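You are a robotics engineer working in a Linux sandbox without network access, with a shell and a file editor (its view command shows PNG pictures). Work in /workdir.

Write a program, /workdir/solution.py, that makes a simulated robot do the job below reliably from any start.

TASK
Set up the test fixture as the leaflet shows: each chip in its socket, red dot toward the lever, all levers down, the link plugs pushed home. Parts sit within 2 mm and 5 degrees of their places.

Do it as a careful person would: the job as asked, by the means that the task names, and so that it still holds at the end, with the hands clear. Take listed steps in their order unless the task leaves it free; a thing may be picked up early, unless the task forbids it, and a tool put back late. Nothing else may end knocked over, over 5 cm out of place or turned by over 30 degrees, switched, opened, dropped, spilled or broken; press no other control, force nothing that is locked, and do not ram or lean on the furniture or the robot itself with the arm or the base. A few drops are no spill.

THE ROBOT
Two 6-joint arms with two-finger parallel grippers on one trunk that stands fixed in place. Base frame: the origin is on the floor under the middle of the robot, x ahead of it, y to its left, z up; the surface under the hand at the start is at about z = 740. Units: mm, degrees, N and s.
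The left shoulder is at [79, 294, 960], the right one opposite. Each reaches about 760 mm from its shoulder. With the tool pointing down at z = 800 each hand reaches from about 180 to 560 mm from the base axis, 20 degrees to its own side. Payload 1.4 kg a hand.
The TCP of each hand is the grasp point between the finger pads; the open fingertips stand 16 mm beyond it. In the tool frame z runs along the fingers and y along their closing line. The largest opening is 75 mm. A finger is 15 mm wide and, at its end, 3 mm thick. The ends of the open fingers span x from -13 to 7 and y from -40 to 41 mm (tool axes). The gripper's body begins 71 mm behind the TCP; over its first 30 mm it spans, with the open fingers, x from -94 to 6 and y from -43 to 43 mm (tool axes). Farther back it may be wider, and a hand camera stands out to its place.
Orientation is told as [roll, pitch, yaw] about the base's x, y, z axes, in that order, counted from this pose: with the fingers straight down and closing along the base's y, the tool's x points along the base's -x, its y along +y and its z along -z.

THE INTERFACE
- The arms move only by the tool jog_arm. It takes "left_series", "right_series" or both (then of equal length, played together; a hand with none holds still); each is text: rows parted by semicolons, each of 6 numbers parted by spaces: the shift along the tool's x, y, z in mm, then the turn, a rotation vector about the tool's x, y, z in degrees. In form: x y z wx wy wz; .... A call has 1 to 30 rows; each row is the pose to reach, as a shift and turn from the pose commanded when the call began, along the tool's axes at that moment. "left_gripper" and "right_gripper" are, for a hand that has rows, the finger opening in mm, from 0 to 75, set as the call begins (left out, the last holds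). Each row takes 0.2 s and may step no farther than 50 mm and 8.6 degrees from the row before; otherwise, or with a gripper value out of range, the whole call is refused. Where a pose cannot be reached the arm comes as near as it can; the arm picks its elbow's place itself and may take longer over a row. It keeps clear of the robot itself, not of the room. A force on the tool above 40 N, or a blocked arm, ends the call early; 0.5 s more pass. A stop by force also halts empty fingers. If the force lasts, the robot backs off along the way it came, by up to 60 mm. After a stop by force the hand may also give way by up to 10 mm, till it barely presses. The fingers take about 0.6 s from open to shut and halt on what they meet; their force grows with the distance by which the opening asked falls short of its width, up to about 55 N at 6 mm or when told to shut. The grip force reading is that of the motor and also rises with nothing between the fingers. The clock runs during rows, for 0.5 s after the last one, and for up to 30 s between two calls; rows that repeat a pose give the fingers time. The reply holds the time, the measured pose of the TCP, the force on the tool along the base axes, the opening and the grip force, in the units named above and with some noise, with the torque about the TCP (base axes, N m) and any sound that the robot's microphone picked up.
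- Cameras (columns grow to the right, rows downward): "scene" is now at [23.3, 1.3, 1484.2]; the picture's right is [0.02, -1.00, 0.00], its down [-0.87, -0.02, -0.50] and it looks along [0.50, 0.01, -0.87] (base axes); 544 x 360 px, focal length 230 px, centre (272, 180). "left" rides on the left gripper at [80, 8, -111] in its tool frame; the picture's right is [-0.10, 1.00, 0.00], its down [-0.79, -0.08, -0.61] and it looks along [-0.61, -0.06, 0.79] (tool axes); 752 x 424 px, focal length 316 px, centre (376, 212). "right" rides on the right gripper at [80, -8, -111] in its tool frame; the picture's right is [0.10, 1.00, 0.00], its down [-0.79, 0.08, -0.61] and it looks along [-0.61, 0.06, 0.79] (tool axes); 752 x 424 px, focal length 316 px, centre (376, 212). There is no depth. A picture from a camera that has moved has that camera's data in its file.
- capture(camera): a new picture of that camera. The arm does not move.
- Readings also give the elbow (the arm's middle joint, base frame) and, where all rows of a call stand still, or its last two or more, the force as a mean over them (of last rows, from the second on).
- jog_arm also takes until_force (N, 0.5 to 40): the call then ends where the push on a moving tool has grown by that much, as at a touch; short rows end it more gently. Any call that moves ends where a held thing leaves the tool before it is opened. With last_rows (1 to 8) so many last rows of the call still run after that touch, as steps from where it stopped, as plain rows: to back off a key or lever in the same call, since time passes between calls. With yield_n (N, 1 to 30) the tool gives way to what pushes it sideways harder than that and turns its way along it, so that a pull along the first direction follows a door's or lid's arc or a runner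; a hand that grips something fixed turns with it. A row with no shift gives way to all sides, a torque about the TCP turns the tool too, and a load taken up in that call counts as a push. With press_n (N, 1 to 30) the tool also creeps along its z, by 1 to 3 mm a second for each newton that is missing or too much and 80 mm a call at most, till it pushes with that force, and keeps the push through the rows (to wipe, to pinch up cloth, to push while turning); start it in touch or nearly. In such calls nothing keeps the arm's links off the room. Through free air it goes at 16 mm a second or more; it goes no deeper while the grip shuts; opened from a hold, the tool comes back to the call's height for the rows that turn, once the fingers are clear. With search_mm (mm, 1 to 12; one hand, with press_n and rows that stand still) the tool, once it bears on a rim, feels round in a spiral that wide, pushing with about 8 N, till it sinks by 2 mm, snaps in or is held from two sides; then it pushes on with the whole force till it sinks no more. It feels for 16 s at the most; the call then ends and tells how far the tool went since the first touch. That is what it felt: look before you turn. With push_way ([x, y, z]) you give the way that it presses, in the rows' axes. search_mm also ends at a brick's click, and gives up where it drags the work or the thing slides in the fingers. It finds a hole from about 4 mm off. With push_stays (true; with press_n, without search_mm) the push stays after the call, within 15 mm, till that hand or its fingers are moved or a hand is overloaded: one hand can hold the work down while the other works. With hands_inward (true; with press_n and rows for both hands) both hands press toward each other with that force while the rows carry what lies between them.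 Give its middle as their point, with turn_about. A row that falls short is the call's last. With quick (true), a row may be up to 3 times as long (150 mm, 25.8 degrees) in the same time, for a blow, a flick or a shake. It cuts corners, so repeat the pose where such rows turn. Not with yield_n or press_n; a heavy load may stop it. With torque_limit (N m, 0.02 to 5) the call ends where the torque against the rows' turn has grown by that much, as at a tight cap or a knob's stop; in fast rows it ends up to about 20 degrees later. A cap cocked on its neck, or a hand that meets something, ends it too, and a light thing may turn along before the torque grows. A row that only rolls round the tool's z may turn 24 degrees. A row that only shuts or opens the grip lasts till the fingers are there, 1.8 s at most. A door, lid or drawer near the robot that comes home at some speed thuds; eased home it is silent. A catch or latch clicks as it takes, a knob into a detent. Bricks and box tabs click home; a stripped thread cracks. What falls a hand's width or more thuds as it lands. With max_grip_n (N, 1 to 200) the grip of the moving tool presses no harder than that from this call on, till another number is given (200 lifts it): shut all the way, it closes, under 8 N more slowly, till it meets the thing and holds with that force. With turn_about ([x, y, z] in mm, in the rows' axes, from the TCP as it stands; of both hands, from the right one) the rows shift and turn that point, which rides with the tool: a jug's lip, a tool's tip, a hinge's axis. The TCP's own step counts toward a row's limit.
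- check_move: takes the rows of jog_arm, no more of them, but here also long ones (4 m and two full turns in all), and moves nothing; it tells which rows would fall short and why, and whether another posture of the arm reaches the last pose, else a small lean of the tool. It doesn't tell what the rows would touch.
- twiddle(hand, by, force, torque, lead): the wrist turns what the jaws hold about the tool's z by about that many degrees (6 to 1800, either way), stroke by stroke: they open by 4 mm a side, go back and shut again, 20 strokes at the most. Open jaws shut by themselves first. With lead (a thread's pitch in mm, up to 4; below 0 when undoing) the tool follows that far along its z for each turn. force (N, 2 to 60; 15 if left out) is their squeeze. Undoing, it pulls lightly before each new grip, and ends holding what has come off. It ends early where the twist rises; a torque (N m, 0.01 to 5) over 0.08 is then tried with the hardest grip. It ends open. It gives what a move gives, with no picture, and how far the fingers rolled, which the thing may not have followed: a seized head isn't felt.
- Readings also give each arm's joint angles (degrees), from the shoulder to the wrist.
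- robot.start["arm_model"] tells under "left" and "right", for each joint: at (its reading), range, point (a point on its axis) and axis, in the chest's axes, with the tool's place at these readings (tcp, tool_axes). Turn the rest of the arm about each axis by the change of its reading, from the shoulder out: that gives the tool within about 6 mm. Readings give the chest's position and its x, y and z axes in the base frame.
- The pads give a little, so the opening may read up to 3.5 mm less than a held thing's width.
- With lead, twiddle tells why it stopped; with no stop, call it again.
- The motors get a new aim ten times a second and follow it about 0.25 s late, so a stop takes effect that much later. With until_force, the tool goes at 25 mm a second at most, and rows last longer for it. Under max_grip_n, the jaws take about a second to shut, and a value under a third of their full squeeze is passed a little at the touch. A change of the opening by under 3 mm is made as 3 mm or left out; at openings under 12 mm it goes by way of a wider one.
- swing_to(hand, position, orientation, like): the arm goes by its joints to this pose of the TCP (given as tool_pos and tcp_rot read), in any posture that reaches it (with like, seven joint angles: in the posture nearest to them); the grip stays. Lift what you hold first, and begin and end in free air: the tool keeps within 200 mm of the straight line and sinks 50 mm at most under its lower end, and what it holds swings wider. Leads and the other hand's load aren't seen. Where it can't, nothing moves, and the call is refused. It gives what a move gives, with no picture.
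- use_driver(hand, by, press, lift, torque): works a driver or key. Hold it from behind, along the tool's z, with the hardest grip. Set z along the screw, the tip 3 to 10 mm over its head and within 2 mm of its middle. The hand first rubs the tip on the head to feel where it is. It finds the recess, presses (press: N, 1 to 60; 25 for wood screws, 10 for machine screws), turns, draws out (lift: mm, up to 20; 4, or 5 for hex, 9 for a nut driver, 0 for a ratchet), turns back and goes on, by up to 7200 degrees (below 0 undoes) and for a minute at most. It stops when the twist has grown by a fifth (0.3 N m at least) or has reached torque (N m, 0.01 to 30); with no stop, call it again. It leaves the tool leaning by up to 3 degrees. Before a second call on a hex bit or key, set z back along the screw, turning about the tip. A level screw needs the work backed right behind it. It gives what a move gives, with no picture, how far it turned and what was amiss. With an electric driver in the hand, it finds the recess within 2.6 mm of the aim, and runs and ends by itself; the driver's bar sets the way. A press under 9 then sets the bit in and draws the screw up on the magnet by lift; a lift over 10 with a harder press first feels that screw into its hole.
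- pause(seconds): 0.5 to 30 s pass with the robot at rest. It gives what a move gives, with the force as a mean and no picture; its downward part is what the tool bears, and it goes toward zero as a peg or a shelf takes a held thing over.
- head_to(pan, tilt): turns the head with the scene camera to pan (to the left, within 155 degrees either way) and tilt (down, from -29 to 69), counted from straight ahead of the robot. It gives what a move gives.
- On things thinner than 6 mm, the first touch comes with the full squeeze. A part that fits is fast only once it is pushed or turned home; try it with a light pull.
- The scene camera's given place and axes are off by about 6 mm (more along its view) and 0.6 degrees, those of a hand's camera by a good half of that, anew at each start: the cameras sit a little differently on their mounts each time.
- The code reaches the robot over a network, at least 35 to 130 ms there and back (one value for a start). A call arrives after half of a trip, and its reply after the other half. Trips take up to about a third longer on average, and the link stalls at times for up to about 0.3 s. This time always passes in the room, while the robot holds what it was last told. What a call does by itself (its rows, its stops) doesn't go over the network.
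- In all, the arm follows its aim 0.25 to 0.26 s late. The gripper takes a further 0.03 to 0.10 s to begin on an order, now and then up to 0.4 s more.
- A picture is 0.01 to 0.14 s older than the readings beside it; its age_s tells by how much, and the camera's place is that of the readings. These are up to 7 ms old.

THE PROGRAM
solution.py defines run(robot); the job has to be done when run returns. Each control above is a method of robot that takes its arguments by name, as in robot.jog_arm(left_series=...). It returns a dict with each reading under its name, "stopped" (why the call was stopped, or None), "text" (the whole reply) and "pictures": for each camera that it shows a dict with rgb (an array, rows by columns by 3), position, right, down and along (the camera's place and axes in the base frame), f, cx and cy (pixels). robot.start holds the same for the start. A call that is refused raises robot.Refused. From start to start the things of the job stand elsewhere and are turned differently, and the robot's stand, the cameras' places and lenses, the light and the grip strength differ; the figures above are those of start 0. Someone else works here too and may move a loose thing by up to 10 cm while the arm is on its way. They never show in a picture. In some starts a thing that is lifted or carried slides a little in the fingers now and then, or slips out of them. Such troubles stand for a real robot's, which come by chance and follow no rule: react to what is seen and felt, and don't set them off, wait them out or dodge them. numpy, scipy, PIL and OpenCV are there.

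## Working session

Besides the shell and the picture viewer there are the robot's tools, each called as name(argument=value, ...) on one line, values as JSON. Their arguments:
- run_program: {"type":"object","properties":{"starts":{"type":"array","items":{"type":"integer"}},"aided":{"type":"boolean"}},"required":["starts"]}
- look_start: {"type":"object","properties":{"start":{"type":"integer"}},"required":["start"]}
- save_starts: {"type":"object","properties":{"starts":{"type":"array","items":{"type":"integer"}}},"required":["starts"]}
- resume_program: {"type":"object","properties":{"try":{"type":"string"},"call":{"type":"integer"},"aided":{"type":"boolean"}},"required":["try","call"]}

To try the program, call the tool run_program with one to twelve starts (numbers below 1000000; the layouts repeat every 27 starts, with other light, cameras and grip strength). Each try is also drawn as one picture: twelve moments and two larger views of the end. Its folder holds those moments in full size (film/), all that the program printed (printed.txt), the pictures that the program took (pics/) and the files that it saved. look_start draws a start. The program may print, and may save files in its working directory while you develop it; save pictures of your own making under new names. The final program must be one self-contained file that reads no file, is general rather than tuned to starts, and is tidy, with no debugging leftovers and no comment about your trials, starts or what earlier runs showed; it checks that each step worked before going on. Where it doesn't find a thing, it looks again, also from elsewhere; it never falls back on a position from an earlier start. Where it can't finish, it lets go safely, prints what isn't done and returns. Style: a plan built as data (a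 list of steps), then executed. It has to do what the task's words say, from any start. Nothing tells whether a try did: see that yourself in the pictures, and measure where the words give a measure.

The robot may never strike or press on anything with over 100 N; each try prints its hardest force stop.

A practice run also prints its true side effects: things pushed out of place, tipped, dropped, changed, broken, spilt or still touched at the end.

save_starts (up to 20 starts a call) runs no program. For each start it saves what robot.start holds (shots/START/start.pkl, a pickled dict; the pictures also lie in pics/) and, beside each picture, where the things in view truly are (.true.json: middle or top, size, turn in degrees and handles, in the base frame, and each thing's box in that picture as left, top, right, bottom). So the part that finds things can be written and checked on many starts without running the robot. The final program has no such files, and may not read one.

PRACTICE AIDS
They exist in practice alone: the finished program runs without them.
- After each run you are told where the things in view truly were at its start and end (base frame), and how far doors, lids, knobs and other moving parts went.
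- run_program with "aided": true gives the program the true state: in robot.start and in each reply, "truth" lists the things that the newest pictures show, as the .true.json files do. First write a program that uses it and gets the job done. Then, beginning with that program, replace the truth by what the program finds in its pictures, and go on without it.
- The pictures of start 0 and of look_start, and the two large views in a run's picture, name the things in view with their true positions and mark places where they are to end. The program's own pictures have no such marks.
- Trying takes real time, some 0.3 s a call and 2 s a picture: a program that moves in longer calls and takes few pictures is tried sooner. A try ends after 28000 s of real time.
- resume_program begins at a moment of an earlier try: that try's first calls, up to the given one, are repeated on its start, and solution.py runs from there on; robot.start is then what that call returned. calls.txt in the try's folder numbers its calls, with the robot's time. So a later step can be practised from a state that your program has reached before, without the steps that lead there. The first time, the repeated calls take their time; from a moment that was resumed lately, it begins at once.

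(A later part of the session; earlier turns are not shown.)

```bash
cd /workdir && ls src dev exp && wc -l src/*.py
```

```text
dev:
C0.pkl
ba.py
base.py
bc.py
data.py
ef.py
grip.pkl
hand.py
jl.py
kin.py
layout.py
lib.py
m1.py
m2.py
m3.py
m4.py
m5.py
m6.py
m7.py
m8.py
m9.py
mont.py
o.sh
rec.py
rows.pkl
show.py
stiff.py
t1.py
t2.py
t3.py
t4.py
td.py
viz.py

exp:
a0.py
c1.py
e1.py
e2.py
e3.py
e4.py
e5.py
l1.py
p1.py

src:
10_geometry.py
20_kinematics.py
30_vision.py
35_shapes.py
37_things.py
40_arm.py
50_bench.py
60_handling.py
70_chips.py
75_levers.py
80_plugs.py
   72 src/10_geometry.py
   58 src/20_kinematics.py
  190 src/30_vision.py
  108 src/35_shapes.py
  158 src/37_things.py
  207 src/40_arm.py
  305 src/50_bench.py
  308 src/60_handling.py
   60 src/70_chips.py
   80 src/75_levers.py
  112 src/80_plugs.py
 1658 total
```

```bash
cd /workdir && cat src/00* src/10_geometry.py src/20_kinematics.py src/35_shapes.py src/37_things.py 2>/dev/null
```

```text
import cv2
import numpy as np
from scipy.optimize import least_squares
from scipy.spatial.transform import Rotation

# ---------------------------------------------------------------- geometry (mm, degrees)

inv = np.linalg.inv
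norm = np.linalg.norm
DOWN = np.diag([-1., 1., -1., 1.])      # tool axes with the fingers straight down
TABLE = 740.


def pose(shift=(0, 0, 0), turn=(0, 0, 0)):
    """Rigid transform(s) from a shift and a rotation vector."""
    shift, turn = np.broadcast_arrays(np.asarray(shift, float), np.asarray(turn, float))
    M = np.zeros(shift.shape[:-1] + (4, 4))
    M[..., :3, :3] = Rotation.from_rotvec(np.radians(turn).reshape(-1, 3)).as_matrix().reshape(M.shape[:-2] + (3, 3))
    M[..., :3, 3], M[..., 3, 3] = shift, 1
    return M


def parts(M):
    """Shift and rotation vector of transform(s), as six numbers."""
    turn = Rotation.from_matrix(M[..., :3, :3].reshape(-1, 3, 3)).as_rotvec().reshape(M.shape[:-2] + (3,))
    return np.concatenate([M[..., :3, 3], np.degrees(turn)], -1)


def spin(axis, degrees):
    """Rotation(s) about one coordinate axis."""
    a = np.radians(degrees)
    M = np.zeros(np.shape(a) + (4, 4))
    i, j = (axis + 1) % 3, (axis + 2) % 3
    M[..., axis, axis] = M[..., 3, 3] = 1
    M[..., i, i] = M[..., j, j] = np.cos(a)
    M[..., j, i] = np.sin(a)
    M[..., i, j] = -np.sin(a)
    return M


def shift(x=0., y=0., z=0.):
    M = np.eye(4)
    M[:3, 3] = x, y, z
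    return M


def level(x, y, z, yaw):
    return shift(x, y, z) @ spin(2, yaw)


def heading(M):
    return np.degrees(np.arctan2(M[..., 1, 0], M[..., 0, 0]))


def wrap(degrees):
    return (degrees + 180) % 360 - 180


def carry(M, points):
    return np.asarray(points, float) @ np.swapaxes(M[..., :3, :3], -1, -2) + M[..., None, :3, 3]


def unit(v):
    return v / (norm(v, axis=-1, keepdims=True) + 1e-9)


def between(A, B, count):
    """Poses on the straight way from A (left out) to B."""
    d = parts(inv(A) @ B) * np.arange(1, count + 1)[:, None] / count
    return A @ pose(d[:, :3], d[:, 3:])


# ---------------------------------------------------------------- kinematics of one arm

SIDES = {'left': -1., 'right': 1.}
UPPER, FORE, BEND = 264., np.hypot(60, 245), np.arctan2(60, 245)
LOWEST = np.array([-140, -80, 19, -83, 8, -113.])
HIGHEST = np.array([165, 112, 168, 83, 172, 113.])


def link_frames(s, q):
    """Frames of the six joints and of the TCP; s is the arm's entry in SIDES."""
    frames = [shift(60, -300 * s, 960) @ spin(2, s * q[..., 0])]
    for place, axis, angle in (((20, 0, 0), 1, q[..., 1]), ((0, 0, 264), 1, q[..., 2]), ((-60, 0, 245), 1, q[..., 3]),
                               ((0, 0, 74), 0, s * (q[..., 4] - 90)), ((0, 0, 0), 2, s * q[..., 5])):
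        frames.append(frames[-1] @ shift(*place) @ spin(axis, angle))
    return frames + [frames[-1] @ shift(44, 0, 166.25)]


def forward(s, q):
    return link_frames(s, q)[-1]


def backward(s, G):
    """Joint angles for TCP pose(s); beyond reach the elbow angle falls below its limit."""
    R = G[..., :3, :3]
    wrist = G[..., :3, 3] - 44 * R[..., 0] - 166.25 * R[..., 2] - [60, -300 * s, 960]
    azimuth = np.arctan2(wrist[..., 1], wrist[..., 0])
    A = spin(2, -np.degrees(azimuth))[..., :3, :3] @ R
    pitch = np.arctan2(A[..., 0, 2], A[..., 2, 2]) % (2 * np.pi)
    across = A[..., 0, :] * np.cos(pitch)[..., None] - A[..., 2, :] * np.sin(pitch)[..., None]
    out = np.hypot(wrist[..., 0], wrist[..., 1]) - 20 - 74 * np.sin(pitch)
    up = wrist[..., 2] - 74 * np.cos(pitch)
    bend = np.arccos(np.clip((out ** 2 + up ** 2 - UPPER ** 2 - FORE ** 2) / (2 * UPPER * FORE), -1, 1))
    lean = np.arctan2(out, up) - np.arctan2(FORE * np.sin(bend), UPPER + FORE * np.cos(bend))
    return np.degrees(np.stack([s * azimuth, lean, bend + BEND, pitch - lean - bend - BEND,
                                np.arccos(np.clip(s * A[..., 1, 2], -1, 1)),
                                s * np.arctan2(-across[..., 1], across[..., 0])], -1))


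def gravity_torques(s, q):
    """Torque (N m) of the arm's own weight about each joint."""
    frames = link_frames(s, q)
    axes = [s * frames[0][..., :3, 2], frames[1][..., :3, 1], frames[2][..., :3, 1], frames[3][..., :3, 1],
            s * frames[4][..., :3, 0], s * frames[5][..., :3, 2]]
    links = ((0, (0, 0, 0)), (1.47, (0, 0, 132)), (.98, (-50, 0, 120)), (.47, (0, 0, 50)), (.4, (0, 0, 10)),
             (.7, (0, 0, 70)))
    torques, mass, moment = [], 0, 0
    for frame, axis, (kg, middle) in list(zip(frames, axes, links))[::-1]:
        mass, moment = mass + kg, moment + kg * (frame @ np.r_[middle, 1])[..., :3]
        lever = moment - mass * frame[..., :3, 3]
        torques.append(9.81e-3 * (axis[..., 1] * lever[..., 0] - axis[..., 0] * lever[..., 1]))
    return np.stack(torques[::-1], -1)


def joint_room(q):
    """Degrees left to the nearest joint limit."""
    return np.minimum(q - LOWEST, HIGHEST - q).min(-1)


# ---------------------------------------------------------------- shapes
# Fixture frame: the middle of the board's top, x from the levers to the jacks, y along the row.

BOARD = 773.6
STATIONS = 125. - 50 * np.arange(6)
SOCKET_X, SOCKET_TOP, JACK_X, WALL_X, WALL_Y = -25.6, 11., 55., 85., 160.
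PADS = {0: (1, 0, .2), 2: (1, .6, .3), 3: (.3, .1, 1), 5: (1, .6, 1)}
BRIGHTER, DARKER = (1, 1, 1), (-1, -1, -1)


def board_features():
    rows = []
    for k, y in enumerate(STATIONS):
        if k in PADS:
            rows.append(rectangle(JACK_X, y, 0, 11.3, 20.2, PADS[k], 3, 2))
        rows += [circle(JACK_X, y + side * 9.5, .4, 2.3, DARKER) for side in (-1, 1)]
        rows.append(rectangle(-71, y + 4.5, 0, 5.2, 6.8, (1, .4, 1), 3, 1.5))
        rows.append(rectangle(-28.15, y, SOCKET_TOP, 32.7, 11.3, BRIGHTER, 4, 2))
    return np.vstack(rows)


BOARD_FEATURES = board_features()


def fixture_shape(eye, extras=()):
    """extras: boxes (low, high) of what else stands on the board."""
    faces_eye = eye[1] < -156, eye[0] > 81, eye[1] > 156, eye[0] < -81
    outline = np.vstack([BOARD_FEATURES] + [rectangle(0, 0, -1.6 * shown, 81, 156, (-.5, 0, -1) if k == 1 else (-1, -.5, -1), 5, 12, [k])
                                            for k, shown in enumerate(faces_eye)])
    sockets = [((-60.5, y - 11, 0), (4.2, y + 11, SOCKET_TOP - .3)) for y in STATIONS]
    return outline[~np.any([behind(eye, outline[:, :3], low, high) for low, high in sockets + list(extras)], 0)]


# Tool frame; y counts from the finger's pad.
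FINGER_EDGE = np.array([(-43.47, 1.9, -26.79), (-28.33, .89, -9.8), (-17.98, .18, 1.57), (-5.29, .12, 15.36), (5.01, .18, 15.59),
                        (5.98, 2.54, 15.39), (5.85, 7.48, -11.72), (6.01, 14.59, -29.02), (5.96, 21.96, -46.45)])
FINGER_SLICES = ((15.6, -5.3, 2.6), (-11.7, -30, 7.5), (-38, -60, 18), (-47, -95, 23), (-63, -95, 23))     # z, rear x, thickness
BODY = box((-94, -44, -125), (7, 44, -62))
CAMERA = box((-12.5, -12.5, -25), (12.5, 12.5, 0))


def finger_outline(opening):
    rows = []
    for side in (1, -1):
        corners = (FINGER_EDGE + [0, opening / 2, 0]) * [1, side, 1]
        corners = corners[::-side]
        rows += [edge(a, b, DARKER, 2.5, .15 * norm(b - a)) for a, b in zip(corners, corners[1:])]
    return np.vstack(rows)


def gripper_parts(opening):
    """Convex parts of the fingers and the gripper's body."""
    return [np.array([(x, side * (opening / 2 + y), z) for z, rear, thick in pair for x in (rear, 6) for y in (0, thick)])
            for pair in zip(FINGER_SLICES, FINGER_SLICES[1:]) for side in (1, -1)] + [BODY]


# Chip frame: the middle of its top, the red dot toward -x.
CHIP_LENGTH, CHIP_WIDTH, CHIP_HEIGHT, DOT_X = 50.7, 15.4, 8., -18.7
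CHIP_LOOKS = {'white': ((1, .5, .5), (0, -.3, -1), (0, -1, -1)),      # colour change at the rim, the lid and the dot
              'purple': ((1, -.3, .3), (.5, 1, -.2), (1, 0, -.7)),
              'grey': ((1, .1, .1), (1, 1, 1), (1, -.5, -.5))}


def chip_shape(colour):
    rim, lid, dot = CHIP_LOOKS[colour]
    a, b = CHIP_LENGTH / 2, CHIP_WIDTH / 2
    top = np.vstack([rectangle(0, 0, 0, a, b, rim, 2.5, 1, (0, 2)), rectangle(0, 0, .35, 6.3, 5.8, lid, 2),
                     circle(DOT_X, 0, 0, 2.9, dot, 12)])

    def shape(eye):
        far, near = -2.8 * (eye[0] > a), -2.8 * (eye[0] < -a)
        return np.vstack([top, edge((a, -b, far), (a, b, far), rim, 1.5), edge((-a, b, near), (-a, 2, near), rim, 1.5),
                          edge((-a, -2, near), (-a, -b, near), rim, 1.5)])
    return shape


# Plug frame: the middle of the face with the pins, which point along -z and stand apart in y.
PLUG_THICK, PLUG_WIDE, PLUG_TALL, PIN_LENGTH, PIN_Y, ROUNDING = 13., 30., 26., 16., 9.5, 2.5
PLUG_LOOKS = {'red': (1, -.6, -.6), 'yellow': (1, .4, -1), 'blue': (-1, -.6, 1), 'white': (1, .6, .3)}


def plug_shape(colour):
    middle = np.array([0, 0, PLUG_TALL / 2])
    core = np.array([PLUG_THICK, PLUG_WIDE, PLUG_TALL]) / 2 - ROUNDING

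    def rim(a, b, radius, side, eye, change, step):
        """The edge in sight of a rod from a to b, on one side of it."""
        outward = side * unit(np.cross(b - a, eye - (a + b) / 2))
        return outward, edge(*(np.array([a, b])[::side] + radius * outward), change, step, .3)

    def shape(eye):
        body, pins = [], []
        for axis in range(3):
            along = np.eye(3)[axis] * core
            for corner in box(-core, core)[box(-core, core)[:, axis] > 0] - along:
                for side in (1, -1):
                    outward, rows = rim(middle + corner - along, middle + corner + along, ROUNDING, side, eye, PLUG_LOOKS[colour], 2)
                    if (outward * corner > -1e-6).all():
                        body.append(rows)
        for y in (-PIN_Y, PIN_Y):
            pins += [rim(np.array([0, y, -1.]), np.array([0, y, -13.]), 1.8, side, eye, (1, .5, .3), 2)[1] for side in (1, -1)]
        body, pins = np.vstack(body), np.vstack(pins)
        for y in (-PIN_Y, PIN_Y):
            body = body[~behind(eye, body[:, :3], (-2.5, y - 2.5, -PIN_LENGTH), (2.5, y + 2.5, 0))]
        return np.vstack([body, pins[~behind(eye, pins[:, :3], middle - core - ROUNDING, middle + core + ROUNDING)]])
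    return shape


# ---------------------------------------------------------------- the loose parts
# Each kind lists its grasps as tool poses in its own frame, with a cost and a finger opening.

def patch(xs, ys, z=0.):
    return np.array([(x, y, z) for x in xs for y in ys], float)


TIP = np.array([.5, 0, 15.6])       # the middle of the fingertips' ends
PAD = np.array([-1.5, 0, 9.5])      # the middle of what the pads touch of a plug


def pointing(pitch=0., yaw=0., lean=0.):
    """A tool orientation; a pitch below zero points the fingers ahead."""
    return spin(2, yaw) @ spin(0, lean) @ spin(1, pitch) @ DOWN


def slope(X):
    """Degrees by which a frame's z leans from the vertical."""
    return np.degrees(np.arccos(np.clip(X[2, 2], -1, 1)))


class Chip:
    kind, bounds, width = 'chip', ((-25.5, -8, -CHIP_HEIGHT), (25.5, 8, 0)), CHIP_WIDTH
    flat, levels = np.eye(4), (TABLE + CHIP_HEIGHT, TABLE + 19)     # on the table, on the chip rest
    stock, likely = {'white': 2, 'purple': 2, 'grey': 2}, (-55, 290, TABLE - BOARD)
    hover, squeeze, care, turn_doubt = 9, 10, .7, 3
    grasps = np.array([shift(z=-4.3 - pitch / 22) @ pointing(pitch, yaw) @ shift(*-TIP) for yaw in (0, 180) for pitch in (0, -10, -20, -28, -36)])
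    grasp_costs, openings, final = np.tile([.3, 0, .3, .9, 2.2], 2), np.full(10, 27), np.ones(10, bool)

    def __init__(self, colour, X):
        self.colour, self.pose, self.shape = colour, X, chip_shape(colour)
        self.home = None

    @staticmethod
    def arrival(g):
        """The grasp with which a thing taken by the grasp g is put in."""
        return g

    @staticmethod
    def colour_at(view, X):
        body, lid, dot = (view.colour(carry(X, points)) for points in (
            patch((-12, -9, 10, 13, 16, 19, 22), (-4, 0, 4)), patch((-3, 0, 3), (-3, 0, 3)), patch((DOT_X - 1, DOT_X + 1), (-1, 1))))
        if body is None or lid is None or dot is None:
            return None
        if body[0] + body[2] > 2.17 * body[1]:
            return 'purple'
        gold = lid[0] / body[0] - lid[2] / body[2]
        return 'white' if (body[0] / dot[0] - .83) / .17 + (gold - .1) / .12 > 0 else 'grey'

    @staticmethod
    def spot(view, colours, height=TABLE + 15):
        """The chips of these colours that a view shows at about that height, found by their red dots."""
        r, g, b = np.moveaxis(view.soft + 8, 2, 0)
        found = []
        for blob in blobs((r > 1.45 * g) & (r > 1.4 * b) & (r > 90) & (view.open > 0), 3):
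            dot = view.on_level(blob, height)
            if not (1.5 < np.ptp(dot, axis=0).max() < 11 and norm(dot[0] - view.camera[:3, 3]) < 420):
                continue
            poses = shift(*dot.mean(0)) @ spin(2, np.arange(0, 360, 3.)) @ shift(-DOT_X)
            scores = [match(view, chip_shape(colour)((0, 0, 1)), poses, 1.2) for colour in CHIP_LOOKS]
            colour, X = list(CHIP_LOOKS)[np.argmax(np.max(scores, 1))], poses[np.max(scores, 0).argmax()]
            for tilt in (1, 1, 12):
                fit = Fit([view], chip_shape(colour), X, (8, 8, 8, tilt, tilt, 4), reaches=(4, 3, 2, 2))
                before, colour, X = colour, Chip.colour_at(view, fit.pose), fit.pose
                if colour is None or colour == before and fit.share > .85:
                    break
            note('chip', colour, fit.share, fit.count, X[:3, 3], heading(X))  #dev
            if colour in colours and fit.share > .7 and fit.count > 55:
                found.append(Chip(colour, X))
        return found


LYING = shift(-PLUG_TALL / 2) @ spin(1, 90)         # a plug on its side, about its body's middle, pins toward -x
PLUG_PITCH = -38.                                   # how the hand is pitched as it puts a plug in


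def plug_grasps():
    """Across the plug's width, also somewhat askew, or along it with one finger between the pins.
    Those are final that are square to it, with the pins on the camera's side."""
    rows = []
    for pitch in (30, 22, 12, 0, -12, -22, -30, -36, -41, -46):
        for yaw in (0, 14, -14, 28, -28, 90, 102, 78):
            along = yaw > 45
            opening = {0: 41, 14: 45, 28: 48}.get(abs(yaw), 38)
            for flip in (0, 180) if pitch < -20 or not along else ():
                for lean in (0, 12, -12):
                    final = pitch >= 0 and yaw == flip == lean == 0
                    G = shift(3 * final) @ pointing(pitch, yaw + flip, lean) @ shift(*-(np.array([3, 0, 14]) if along else PAD))
                    lowest = carry(G, patch((-5.3, 6), (-opening / 2, opening / 2), TIP[2]))[:, 2].min()
                    cost = .04 * abs(abs(yaw) - 90 * along) + 2.5 * along + .1 * abs(lean) + (pitch / 40) ** 2
                    rows.append((inv(LYING) @ shift(z=(4.5 if along else 2) - PLUG_THICK / 2 - lowest) @ G,
                                 .1 * abs(pitch - 22) if final else cost, opening, final))
    return map(np.array, zip(*rows))


class Plug:
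    kind, bounds, width = 'plug', ((-6.5, -15, -PIN_LENGTH), (6.5, 15, PLUG_TALL)), PLUG_WIDE
    flat, levels = LYING, (TABLE + PLUG_THICK / 2,)
    stock, likely = dict.fromkeys(PLUG_LOOKS, 1), (-40, -250, TABLE - BOARD)
    hover, squeeze, care, turn_doubt = 16, 8, 1.2, .5
    grasps, grasp_costs, openings, final = plug_grasps()

    def __init__(self, colour, X):
        self.colour, self.pose, self.shape = colour, X, plug_shape(colour)
        self.home, self.inspected = None, False

    @staticmethod
    def arrival(g):
        return shift(z=16) @ pointing(PLUG_PITCH) @ shift(*-PAD)

    @staticmethod
    def masks(rgb):
        r, g, b = np.moveaxis(rgb + 8, -1, 0)
        return {'red': (r > 1.5 * g) & (r > 1.5 * b), 'yellow': (r > 1.4 * b) & (g > 1.25 * b) & (r > g),
                'blue': (b > 2.1 * r) & (b > 1.35 * g), 'white': (np.minimum(r, b) > .85 * np.maximum(r, b)) & (r > 150) & (g < 1.15 * r)}

    @staticmethod
    def spot(view, colours, height=TABLE + PLUG_THICK / 2):
        """The plugs of these colours that a view shows lying at about that height."""
        places = grid((400, 2), (400, 2)).reshape(401, 401, 2) + view.on_level(view.centre, height)[:2]
        places = np.dstack([places, np.full((401, 401), height + 1.5)])
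        pixels = view.pixels(places)
        clear = (nearest(view.open, pixels) > 0) & (norm(places - view.camera[:3, 3], axis=2) < 420)
        masks, found = Plug.masks(sample(view.soft, pixels)), []
        tries = grid((6, 3), (6, 3), (177, 6))
        for colour in colours:
            mask, shape, fits = (masks[colour] & clear).astype(np.float32), plug_shape(colour), []
            merit = cv2.blur(mask, (11, 11)) - 1.5 * cv2.blur(mask, (35, 35))
            for _ in range(4):
                v, u = np.unravel_index(merit.argmax(), merit.shape)
                if merit[v, u] < .25:
                    break
                cv2.circle(merit, (int(u), int(v)), 14, -1, -1)
                poses = shift(*places[v, u, :2], height) @ pose(tries * [1, 1, 0], tries * [0, 0, 1]) @ LYING
                scores = np.zeros(len(poses))
                for yaw in np.arange(-165, 180, 30):
                    some = abs(tries[:, 2] - yaw) <= 15
                    eye = (inv(level(*places[v, u], yaw) @ LYING) @ view.camera)[:3, 3]
                    scores[some] = match(view, shape(eye), poses[some], 1.5)
                for _ in range(3):
                    X = poses[scores.argmax()]
                    scores[abs(wrap(tries[:, 2] - tries[scores.argmax(), 2])) < 40] = -99
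                    fit = Fit([view], shape, X, (6, 6, 3, 3, 3, 6), X @ inv(LYING), reaches=(5, 4, 3, 2))
                    inner = view.colour(carry(fit.pose, patch((-3, 3), (-9, 0, 9), 13)))
                    if inner is not None and Plug.masks(inner)[colour]:
                        fits.append(fit)
            best = max(fits, key=lambda fit: fit.share * fit.count, default=None)
            if best: note('plug', colour, best.share, best.count, (best.pose @ inv(LYING))[:3, 3], heading(best.pose @ inv(LYING)))  #dev
            if best and best.share > .68 and best.count > 40:
                found.append(Plug(colour, best.pose))
        return found


def lying(thing):
    """The thing's frame that is level while it lies flat."""
    return thing.pose @ inv(thing.flat)
```

```bash
cd /workdir && cat src/30_vision.py src/40_arm.py
```

```text
# ---------------------------------------------------------------- fitting outlines to pictures
# An outline is an array of rows: a point, the edge's direction (the inside lies to its left), and
# the change of colour from the outside to the inside.

class View:
    """A picture and its camera's pose. cover lists convex bodies that hide part of it; glow tells
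    by how many pixels bright areas spread into dark ones at full contrast."""

    def __init__(self, picture, camera, cover=(), glow=.8):
        self.rgb = picture['rgb'].astype(np.float32)
        self.soft = cv2.GaussianBlur(self.rgb, (0, 0), .6)
        self.f, self.centre = picture['f'], np.array([picture['cx'] - .5, picture['cy'] - .5])
        self.camera, self.glow = camera, glow
        self.open = np.zeros(self.rgb.shape[:2], np.uint8)
        self.open[4:-4, 4:-4] = 1
        for corners in cover:
            self.hide(corners)

    def hide(self, corners):
        hull = cv2.convexHull(np.clip(np.rint(self.pixels(corners)), -9999, 9999).astype(np.int32))
        cv2.fillConvexPoly(self.open, hull, 0)
        cv2.polylines(self.open, [hull], True, 0, 5)

    def project(self, Q):
        return Q[..., :2] / np.maximum(Q[..., 2:], 1.) * self.f + self.centre

    def pixels(self, points):
        return self.project(carry(inv(self.camera), points))

    def on_level(self, pixels, z):
        """Where the rays of these pixels come down to height z."""
        pixels = np.asarray(pixels, float)
        rays = np.concatenate([(pixels - self.centre) / self.f, np.ones(pixels.shape[:-1] + (1,))], -1)
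        rays = rays @ self.camera[:3, :3].T
        return self.camera[:3, 3] + rays * (z - self.camera[2, 3]) / np.minimum(rays[..., 2:], -1e-3)

    def sees(self, points):
        return nearest(self.open, self.pixels(points)) > 0

    def colour(self, points):
        """Median colour of those points that are in sight, or None."""
        seen = self.sees(points)
        return np.median(nearest(self.soft, self.pixels(points)[seen]), 0) if seen.any() else None

    def edges(self, X, outline):
        """Pixels and inward normals of an outline at the pose(s) X."""
        M = inv(self.camera) @ X
        at = self.project(carry(M, outline[:, :3]))
        along = unit(self.project(carry(M, outline[:, :3] + .1 * outline[:, 3:6])) - at)
        return at, along[..., ::-1] * [1, -1]


def nearest(image, pixels):
    at = np.clip(np.rint(pixels), 0, [image.shape[1] - 1, image.shape[0] - 1]).astype(int)
    return image[at[..., 1], at[..., 0]]


def blobs(mask, least):
    """Pixel lists of a mask's connected parts, the largest first."""
    count, labels, stats, _ = cv2.connectedComponentsWithStats(mask.astype(np.uint8))
    found = []
    for k in 1 + np.argsort(-stats[1:, 4]):
        x, y, w, h, area = stats[k]
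        if area >= least:
            found.append(np.argwhere(labels[y:y + h, x:x + w] == k)[:, ::-1] + [x, y])
    return found


def sample(image, pixels):
    grid = pixels.astype(np.float32).reshape(len(pixels), -1, 2)
    return cv2.remap(image, grid, None, cv2.INTER_LINEAR, borderMode=cv2.BORDER_REPLICATE).reshape(
        pixels.shape[:-1] + image.shape[2:])


def edge(a, b, change, step=3., trim=1.):
    a, b = np.array(a, float), np.array(b, float)
    length = norm(b - a)
    count = max(1, round((length - 2 * trim) / step))
    at = trim + (np.arange(count) + .5) * (length - 2 * trim) / count
    return np.c_[a + at[:, None] * unit(b - a), np.tile(np.r_[unit(b - a), unit(np.array(change, float))], (count, 1))]


def rectangle(x, y, z, half_x, half_y, change, step=3., trim=1., sides=(0, 1, 2, 3)):
    c = [(x + i * half_x, y + j * half_y, z) for i, j in ((-1, -1), (1, -1), (1, 1), (-1, 1), (-1, -1))]
    return np.vstack([edge(c[k], c[k + 1], change, step, trim) for k in sides])


def circle(x, y, z, radius, change, count=8):
    a = np.arange(count) * 2 * np.pi / count
    return np.c_[x + radius * np.cos(a), y + radius * np.sin(a), np.full(count, z), -np.sin(a), np.cos(a), 0 * a,
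                 np.tile(unit(np.array(change, float)), (count, 1))]


def box(low, high):
    return np.array([(x, y, z) for x in (low[0], high[0]) for y in (low[1], high[1]) for z in (low[2], high[2])], float)


def behind(eye, points, low, high):
    """Which points the box hides from the eye."""
    way = points - eye
    way = np.where(abs(way) < 1e-9, 1e-9, way)
    a, b = (np.array(low) - eye) / way, (np.array(high) - eye) / way
    enter, leave = np.minimum(a, b).max(1), np.maximum(a, b).min(1)
    return (enter < leave) & (enter < 1 - .6 / norm(way, axis=1)) & (leave > 0)


def in_sight(view, shape, X):
    """The part of a shape's outline that the view shows; a shape maps an eye's place to an outline."""
    outline = shape((inv(X) @ view.camera)[:3, 3])
    return outline[view.sees(carry(X, outline[:, :3]))]


def grid(*ranges):
    """All combinations of (reach, step) ranges about zero."""
    axes = [np.arange(-round(reach / step), round(reach / step) + 1) * step for reach, step in ranges]
    return np.stack(np.meshgrid(*axes, indexing='ij'), -1).reshape(-1, len(axes))


def match(view, outline, poses, blur, limit=30.):
    """How well the picture's edges agree with an outline at each of many poses."""
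    image = cv2.GaussianBlur(view.rgb, (0, 0), blur)
    slopes = np.dstack([cv2.Sobel(image, -1, 1, 0), cv2.Sobel(image, -1, 0, 1)]) * (blur / 3.2) * view.open[..., None]
    scores = []
    for some in np.array_split(poses, 1 + len(poses) * len(outline) // 200000):
        at, inward = view.edges(some, outline)
        slope = np.einsum('pnkc,nc->pnk', nearest(slopes, at).reshape(at.shape[:2] + (2, 3)), outline[:, 6:9])
        scores.append(np.clip((slope * inward).sum(-1), -limit, limit).mean(1))
    return np.concatenate(scores)


def trace(view, X, outline, reach, adapt=False):
    """For each row the strongest fitting edge within reach pixels: its place, normal, weight and
    contrast. With adapt, the change of colour is taken from the picture itself."""
    at, inward = view.edges(X, outline)
    steps = np.arange(-reach - 1, reach + 1.01, .5)
    strip = (at[:, None, None] + steps[:, None, None] * inward[:, None, None]
             + np.array([-1, 0, 1.])[:, None] * (inward[:, ::-1] * [1, -1])[:, None, None])
    profile, change = sample(view.soft, strip).mean(2), outline[:, 6:9]
    if adapt:
        change = unit(profile[:, -3:].mean(1) - profile[:, :3].mean(1) + 20 * change)
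    slope = np.einsum('nsc,nc->ns', profile[:, 2:] - profile[:, :-2], change)
    middle, steps = slope[:, 1:-1], steps[2:-2]
    peaks = (middle >= slope[:, :-2]) & (middle > slope[:, 2:]) & (middle > 4)
    merit = np.where(peaks, middle * np.exp(-.5 * (steps / (.7 * reach)) ** 2), 0)
    best, rows = merit.argmax(1), np.arange(len(outline))
    a, b, c = slope[rows, best], slope[rows, best + 1], slope[rows, best + 2]
    found = merit[rows, best] > 0
    outside, inside = (profile[rows, np.clip(best + 2 + k, 0, len(steps) + 3)] for k in (-3, 3))
    shares = np.maximum((inside - outside) * change, 1e-3)
    contrast = (shares * (inside - outside) / (inside + outside + 1)).sum(1) / shares.sum(1)
    off = found * (steps[best] + .25 * (a - c) / np.minimum(a - 2 * b + c, -1e-6) + view.glow * contrast)
    return at + off[:, None] * inward, inward, found * np.minimum(b / 20, 1), contrast


class Fit:
    """A shape fitted to views, beginning at start. It is expected at the pose guess, give or take
    doubt (three shifts, three turns) along the axes of the frame about. Gives the pose, the share
    and the number of outline rows that agree, and what the pictures tell in that frame. The edges
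    of a small thing count for less, and may stand against any background."""

    def __init__(self, views, shape, guess, doubt, about=None, start=None, reaches=(8, 6, 4, 3, 2), small=True):
        about = guess if about is None else about
        local = inv(about) @ guess
        change = np.eye(4) if start is None else inv(about) @ start @ inv(local)
        prior = 1 / np.array(doubt, float) ** 2
        self.pose, self.share, self.count, self.information = guess, 0., 0, np.zeros((6, 6))
        for reach in reaches:
            X = about @ change @ local
            outlines = [(view, in_sight(view, shape, X)) for view in views]
            traces = [(view, rows[:, :3], *trace(view, X, rows, reach, small and reach < 3)) for view, rows in outlines if len(rows) >= 8]
            if not traces:
                return
            for _ in range(4):
                miss, J, weight, contrast = map(np.concatenate, zip(*(self.misses(about, change @ local, *each) for each in traces)))
                W = weight / (1 + (miss / (.4 * reach)) ** 2) ** 2 / (2. if small else .7) ** 2
                information = J.T @ (J * W[:, None])
                step = -np.linalg.solve(information + np.diag(prior), J.T @ (W * miss) + prior * parts(change))
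                change = pose(step[:3], step[3:]) @ change
        agree = (weight > .3) & (abs(miss) < 1)
        self.pose, self.share, self.count, self.information = about @ change @ local, agree.mean(), agree.sum(), information
        self.glow = views[0].glow + (W * miss * contrast).sum() / ((W * contrast ** 2).sum() + 30)

    @staticmethod
    def misses(about, X, view, points, target, inward, weight, contrast):
        seen, P = inv(view.camera) @ about, carry(X, points)
        Q = carry(seen, P)
        pull = np.c_[inward, -(inward * Q[:, :2]).sum(1) / Q[:, 2]] * view.f / Q[:, 2:] @ seen[:3, :3]
        return ((view.project(Q) - target) * inward).sum(1), np.c_[pull, np.radians(np.cross(P, pull))], weight, contrast


# ---------------------------------------------------------------- one arm with its camera

FRICTION_BAND = np.array([.2, .65, .2, .2, .2, 0])      # how far each joint trails its command
STIFFNESS = np.array([1.3, 1.2, 1.3, .175, .175, .175])     # N m for each degree that a joint is held back
ERROR_DOUBT = np.r_[12, 12, 12, 2.5, 2.5, 2.5, [3.5] * 6, .2, .3, .8, 1.]
PARKED = np.array([-25., -5, 100, 70, 90, 0])
JOINT_SETS = np.array([[m >> k & 1 for k in range(5)] + [1] for m in range(32)], bool)


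class Trouble(Exception):
    """A step did not work out."""


def camera_of(picture):
    u, _, vt = np.linalg.svd(np.c_[picture['right'], picture['down'], picture['along']])
    camera = shift(*picture['position'])
    camera[:3, :3] = u @ vt
    return camera


class Arm:
    """Moves a soft arm whose readings are off: a model of that error is learnt from the fixture."""

    def __init__(self, robot, side):
        self.robot, self.side, self.s = robot, side, SIDES[side]
        self.read(robot.start)
        self.mount = inv(self.reading) @ camera_of(robot.start['pictures'][side])
        self.sent, self.aim, self.way = self.q.copy(), self.q.copy(), np.zeros(6)
        self.error, self.hub, self.sightings = np.zeros(len(ERROR_DOUBT)), shift(500, 0, BOARD), []
        self.touch_up = np.eye(4)       # what the latest picture adds to the model
        self.lost_track, self.glow = False, .8
        self.load = self.grasp = self.hold = None       # what the hand holds, by which grasp, and its pose in the tool frame

    def read(self, reply):
        self.reading = shift(*reply[self.side + '_tool_pos'])
        self.reading[:3, :3] = Rotation.from_euler('xyz', reply[self.side + '_tcp_rot'], degrees=True).as_matrix()
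        self.reading = self.reading @ DOWN
        q = np.delete(reply[self.side + '_joint angles'], 2)
        places = forward(self.s, q + np.r_[np.zeros((1, 6)), .01 * np.eye(6)])[:, :3, 3]
        J = (places[1:] - places[0]).T / .01
        self.q = q + np.linalg.solve(J.T @ J + np.eye(6), J.T @ (self.reading[:3, 3] - places[0]))
        self.opening = reply[self.side + '_grip_width']
        self.force = np.array(reply[self.side + '_ft_force'])

    # ---- where the hand truly is

    def base(self, error):
        return self.hub @ pose(error[:3], error[3:6]) @ inv(self.hub)

    def bend(self, q, error):
        return error[6:12] + np.r_[0, error[12:], 0] * gravity_torques(self.s, q)

    def model(self, q, error):
        return self.base(error) @ forward(self.s, q + self.bend(q, error))

    def pose_at(self, q):
        return self.touch_up @ self.model(q, self.error)

    @property
    def pose(self):
        return self.pose_at(self.q)

    @property
    def parked(self):
        return abs(self.q - PARKED).max() < 5

    def joints_for(self, G):
        true = q = backward(self.s, inv(self.touch_up @ self.base(self.error)) @ G)
        for _ in range(3):
            q = true - self.bend(q, self.error)
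        return np.where(true[..., 2:3] > np.degrees(BEND) + 3, q, LOWEST - 9)

    def reaches(self, G, room):
        return joint_room(self.joints_for(G)) >= room

    def learn(self, G, information):
        """Take in that the TCP is truly at G, as far as the information (tool axes) goes."""
        doubt = inv(information + 1e-6 * np.eye(6)) + np.diag([.8, .8, .8, .15, .15, .15]) ** 2
        near = [k for k, seen in enumerate(self.sightings) if abs(seen[0] - self.q).max() < 3]
        if len(near) > 1:
            del self.sightings[near[0]]
        self.sightings.append((self.q.copy(), inv(G), np.linalg.cholesky(inv(doubt)).T))
        q, there, weight = map(np.array, zip(*self.sightings))

        def misses(scaled):
            miss = np.einsum('nij,nj->ni', weight, parts(there @ self.model(q, scaled * ERROR_DOUBT)))
            return np.r_[(miss / (1 + (miss ** 2).sum(1, keepdims=True) / 40) ** .25).ravel(), scaled]

        self.error = least_squares(misses, self.error / ERROR_DOUBT, method='lm', xtol=1e-4).x * ERROR_DOUBT

    # ---- pictures

    def view(self, covered=True):
        picture = self.robot.capture(camera=self.side)['pictures'][self.side]
        keep('view', self.side, picture, self.pose, self.mount, self.opening, self.q, self.glow)  #dev
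        cover = [carry(self.pose, part) for part in gripper_parts(self.opening)] if covered else ()
        return View(picture, self.pose @ self.mount, cover, self.glow if covered else 0)

    def find_mount(self):
        """Measure where the camera sits from the outline of the open fingers."""
        view, outline, G = self.view(False), finger_outline(self.opening), self.pose
        poses = G @ pose(grid(*[(10, 1.25)] * 3))
        fit = Fit([view], lambda eye: outline, G, (3, 3, 3, .3, .3, .3), view.camera,
                  poses[match(view, outline, poses, 2.5).argmax()], (5, 4, 3, 2), False)
        note('mount', self.side, fit.share, parts(inv(fit.pose) @ G))  #dev
        if fit.share > .55:
            self.mount = inv(fit.pose) @ view.camera
        return fit.share > .55

    # ---- motion

    def swing(self, q):
        """Go through free air to a posture; this also fixes the pose that later rows count from."""
        G = forward(self.s, q)
        self.read(self.robot.swing_to(hand=self.side, position=G[:3, 3].tolist(), like=np.insert(q, 2, 0).tolist(),
                                      orientation=Rotation.from_matrix((G @ DOWN)[:3, :3]).as_euler('xyz', degrees=True).tolist()))
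        self.sent, self.aim, self.touch_up, self.lost_track = q.copy(), q.copy(), np.eye(4), False

    def send(self, aims, grip=None, squeeze=200):
        """Play joint aims. The last rows rock the wrist roll: the robot's own solver skips steps
        that are too small, and this keeps it working till it has converged."""
        aims = np.clip(np.array(aims + aims[-1:] * 2), LOWEST - 1, HIGHEST + 1)
        rows = aims.copy()
        rocked = min(4, len(rows))
        rows[-rocked:, 5] += .35 + .7 * (-1.) ** np.arange(rocked, 0, -1)
        steps, last = [], self.sent
        for row in rows:
            d = np.diff(parts(inv(forward(self.s, last)) @ forward(self.s, np.linspace(last, row, 9))), axis=0)
            count = 1 + int(8 * max(norm(d[:, :3], axis=1).max() / 42, norm(d[:, 3:], axis=1).max() / 7.2))
            steps += list(np.linspace(last, row, count + 1)[1:])
            last = row
        extra = {} if grip is None else {self.side + '_gripper': float(grip), 'max_grip_n': squeeze}
        while steps:
            rows = parts(inv(forward(self.s, self.sent)) @ forward(self.s, np.array(steps[:30])))
            count = int(np.cumprod(norm(rows[:, 3:], axis=1) < 100).sum())
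            count = count if count == len(steps) else max(1, min(count, len(steps) - 4))
            self.jog(rows[:count], **extra)
            self.sent, self.aim, steps, extra = steps[count - 1], aims[-1], steps[count:], {}

    def jog(self, rows, **options):
        series = '; '.join(' '.join(f'{v:.4f}' for v in row) for row in rows)
        reply = self.robot.jog_arm(**{self.side + '_series': series}, **options)
        self.read(reply)
        if reply['stopped']:
            self.sent, self.aim, self.lost_track = self.q.copy(), self.q.copy(), True
            raise Trouble(f'the {self.side} arm was stopped: {reply["stopped"]}')

    def follow(self, postures, **grip):
        """Pass through postures, leading each joint by its friction band."""
        aims, last = [], self.q
        for q in postures:
            self.way = np.where(abs(q - last) > .04, np.sign(q - last), self.way)
            aims.append(q + self.way * FRICTION_BAND)
            last = q
        self.send(aims, **grip)

    def glide(self, G, speed=12., **grip):
        """Straight to G at so many mm a row."""
        d = parts(inv(self.pose) @ G)
        postures = self.joints_for(between(self.pose, G, 1 + int(max(norm(d[:3]) / speed, norm(d[3:]) / 4))))
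        if joint_room(postures[-1]) < -1.5 or joint_room(postures).min() < -4:
            raise Trouble(f'the {self.side} arm cannot reach that far')
        self.follow(postures, **grip)

    def settle(self, X, at=np.eye(4), within=.6, tries=6, weights=(1, 1, 1, .5, .5, .7)):
        """Bring the frame at (in the tool's) to X. Joints move in little jerks, so each try uses
        as few of them as it can."""
        weights = np.array(weights, float)
        for attempt in range(tries + 1):
            here = self.pose @ at
            miss = np.r_[X[:3, 3] - here[:3, 3], parts(X @ inv(here))[3:]] * weights
            if attempt == tries or norm(miss[:3]) < within and norm(miss[3:]) < within:
                note('  settled', attempt, miss / weights)  #dev
                return norm(miss[:3]) < within
            moved = self.pose_at(self.q + .01 * np.eye(6)) @ at
            J = (np.c_[moved[:, :3, 3] - here[:3, 3], parts(moved @ inv(here))[:, 3:]] * weights).T / .01
            steps = np.array([np.linalg.lstsq(J * used, miss, rcond=None)[0] for used in JOINT_SETS])
            cost = ((steps @ J.T - miss) ** 2 + JOINT_SETS * np.array([.3, .4, .8, .5, .15, 0]) ** 2 + .5 * steps ** 2).sum(1)
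            self.shove(steps[cost.argmin()])

    def shove(self, step, rows=2):
        """Turn the joints by a little; those that stay keep the aims at which they came to rest."""
        moving = abs(step) > .03
        aim = np.where(np.sign(step) == self.way, self.aim + step, self.q + step + .8 * np.sign(step) * FRICTION_BAND)
        aim[5] = self.aim[5] + .7 * step[5]
        self.way = np.where(moving, np.sign(step), self.way)
        self.send([np.where(moving, aim - step * max(0, 1 - (k + 2) / rows), self.aim) for k in range(rows)])

    def nudge(self, way, rows=3):
        """Shift the tool by a few mm (base axes)."""
        here, there = self.joints_for(np.array([self.pose, shift(*way) @ self.pose]))
        self.shove(there - here, rows)

    def lean(self, G, force, point, rows=4):
        """Press with a force (N, base axes) at a point of the tool that is held back at G: each
        joint is sent beyond its place by as much as its share of the force demands."""
        q = self.joints_for(G)
        if abs(q - self.q).max() > 15:
            raise Trouble(f'the {self.side} arm cannot bear on that place')
        places = carry(self.pose_at(q + np.r_[np.zeros((1, 6)), .01 * np.eye(6)]), [point])[:, 0]
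        torques = (places[1:] - places[0]) @ force / np.radians(.01) / 1000
        self.send(list(np.linspace(self.aim, q + torques / STIFFNESS, rows + 1)[1:]))

    def grip(self, opening, squeeze=200, rows=4):
        self.jog(np.zeros((rows, 6)), **{self.side + '_gripper': float(opening), 'max_grip_n': squeeze})
```

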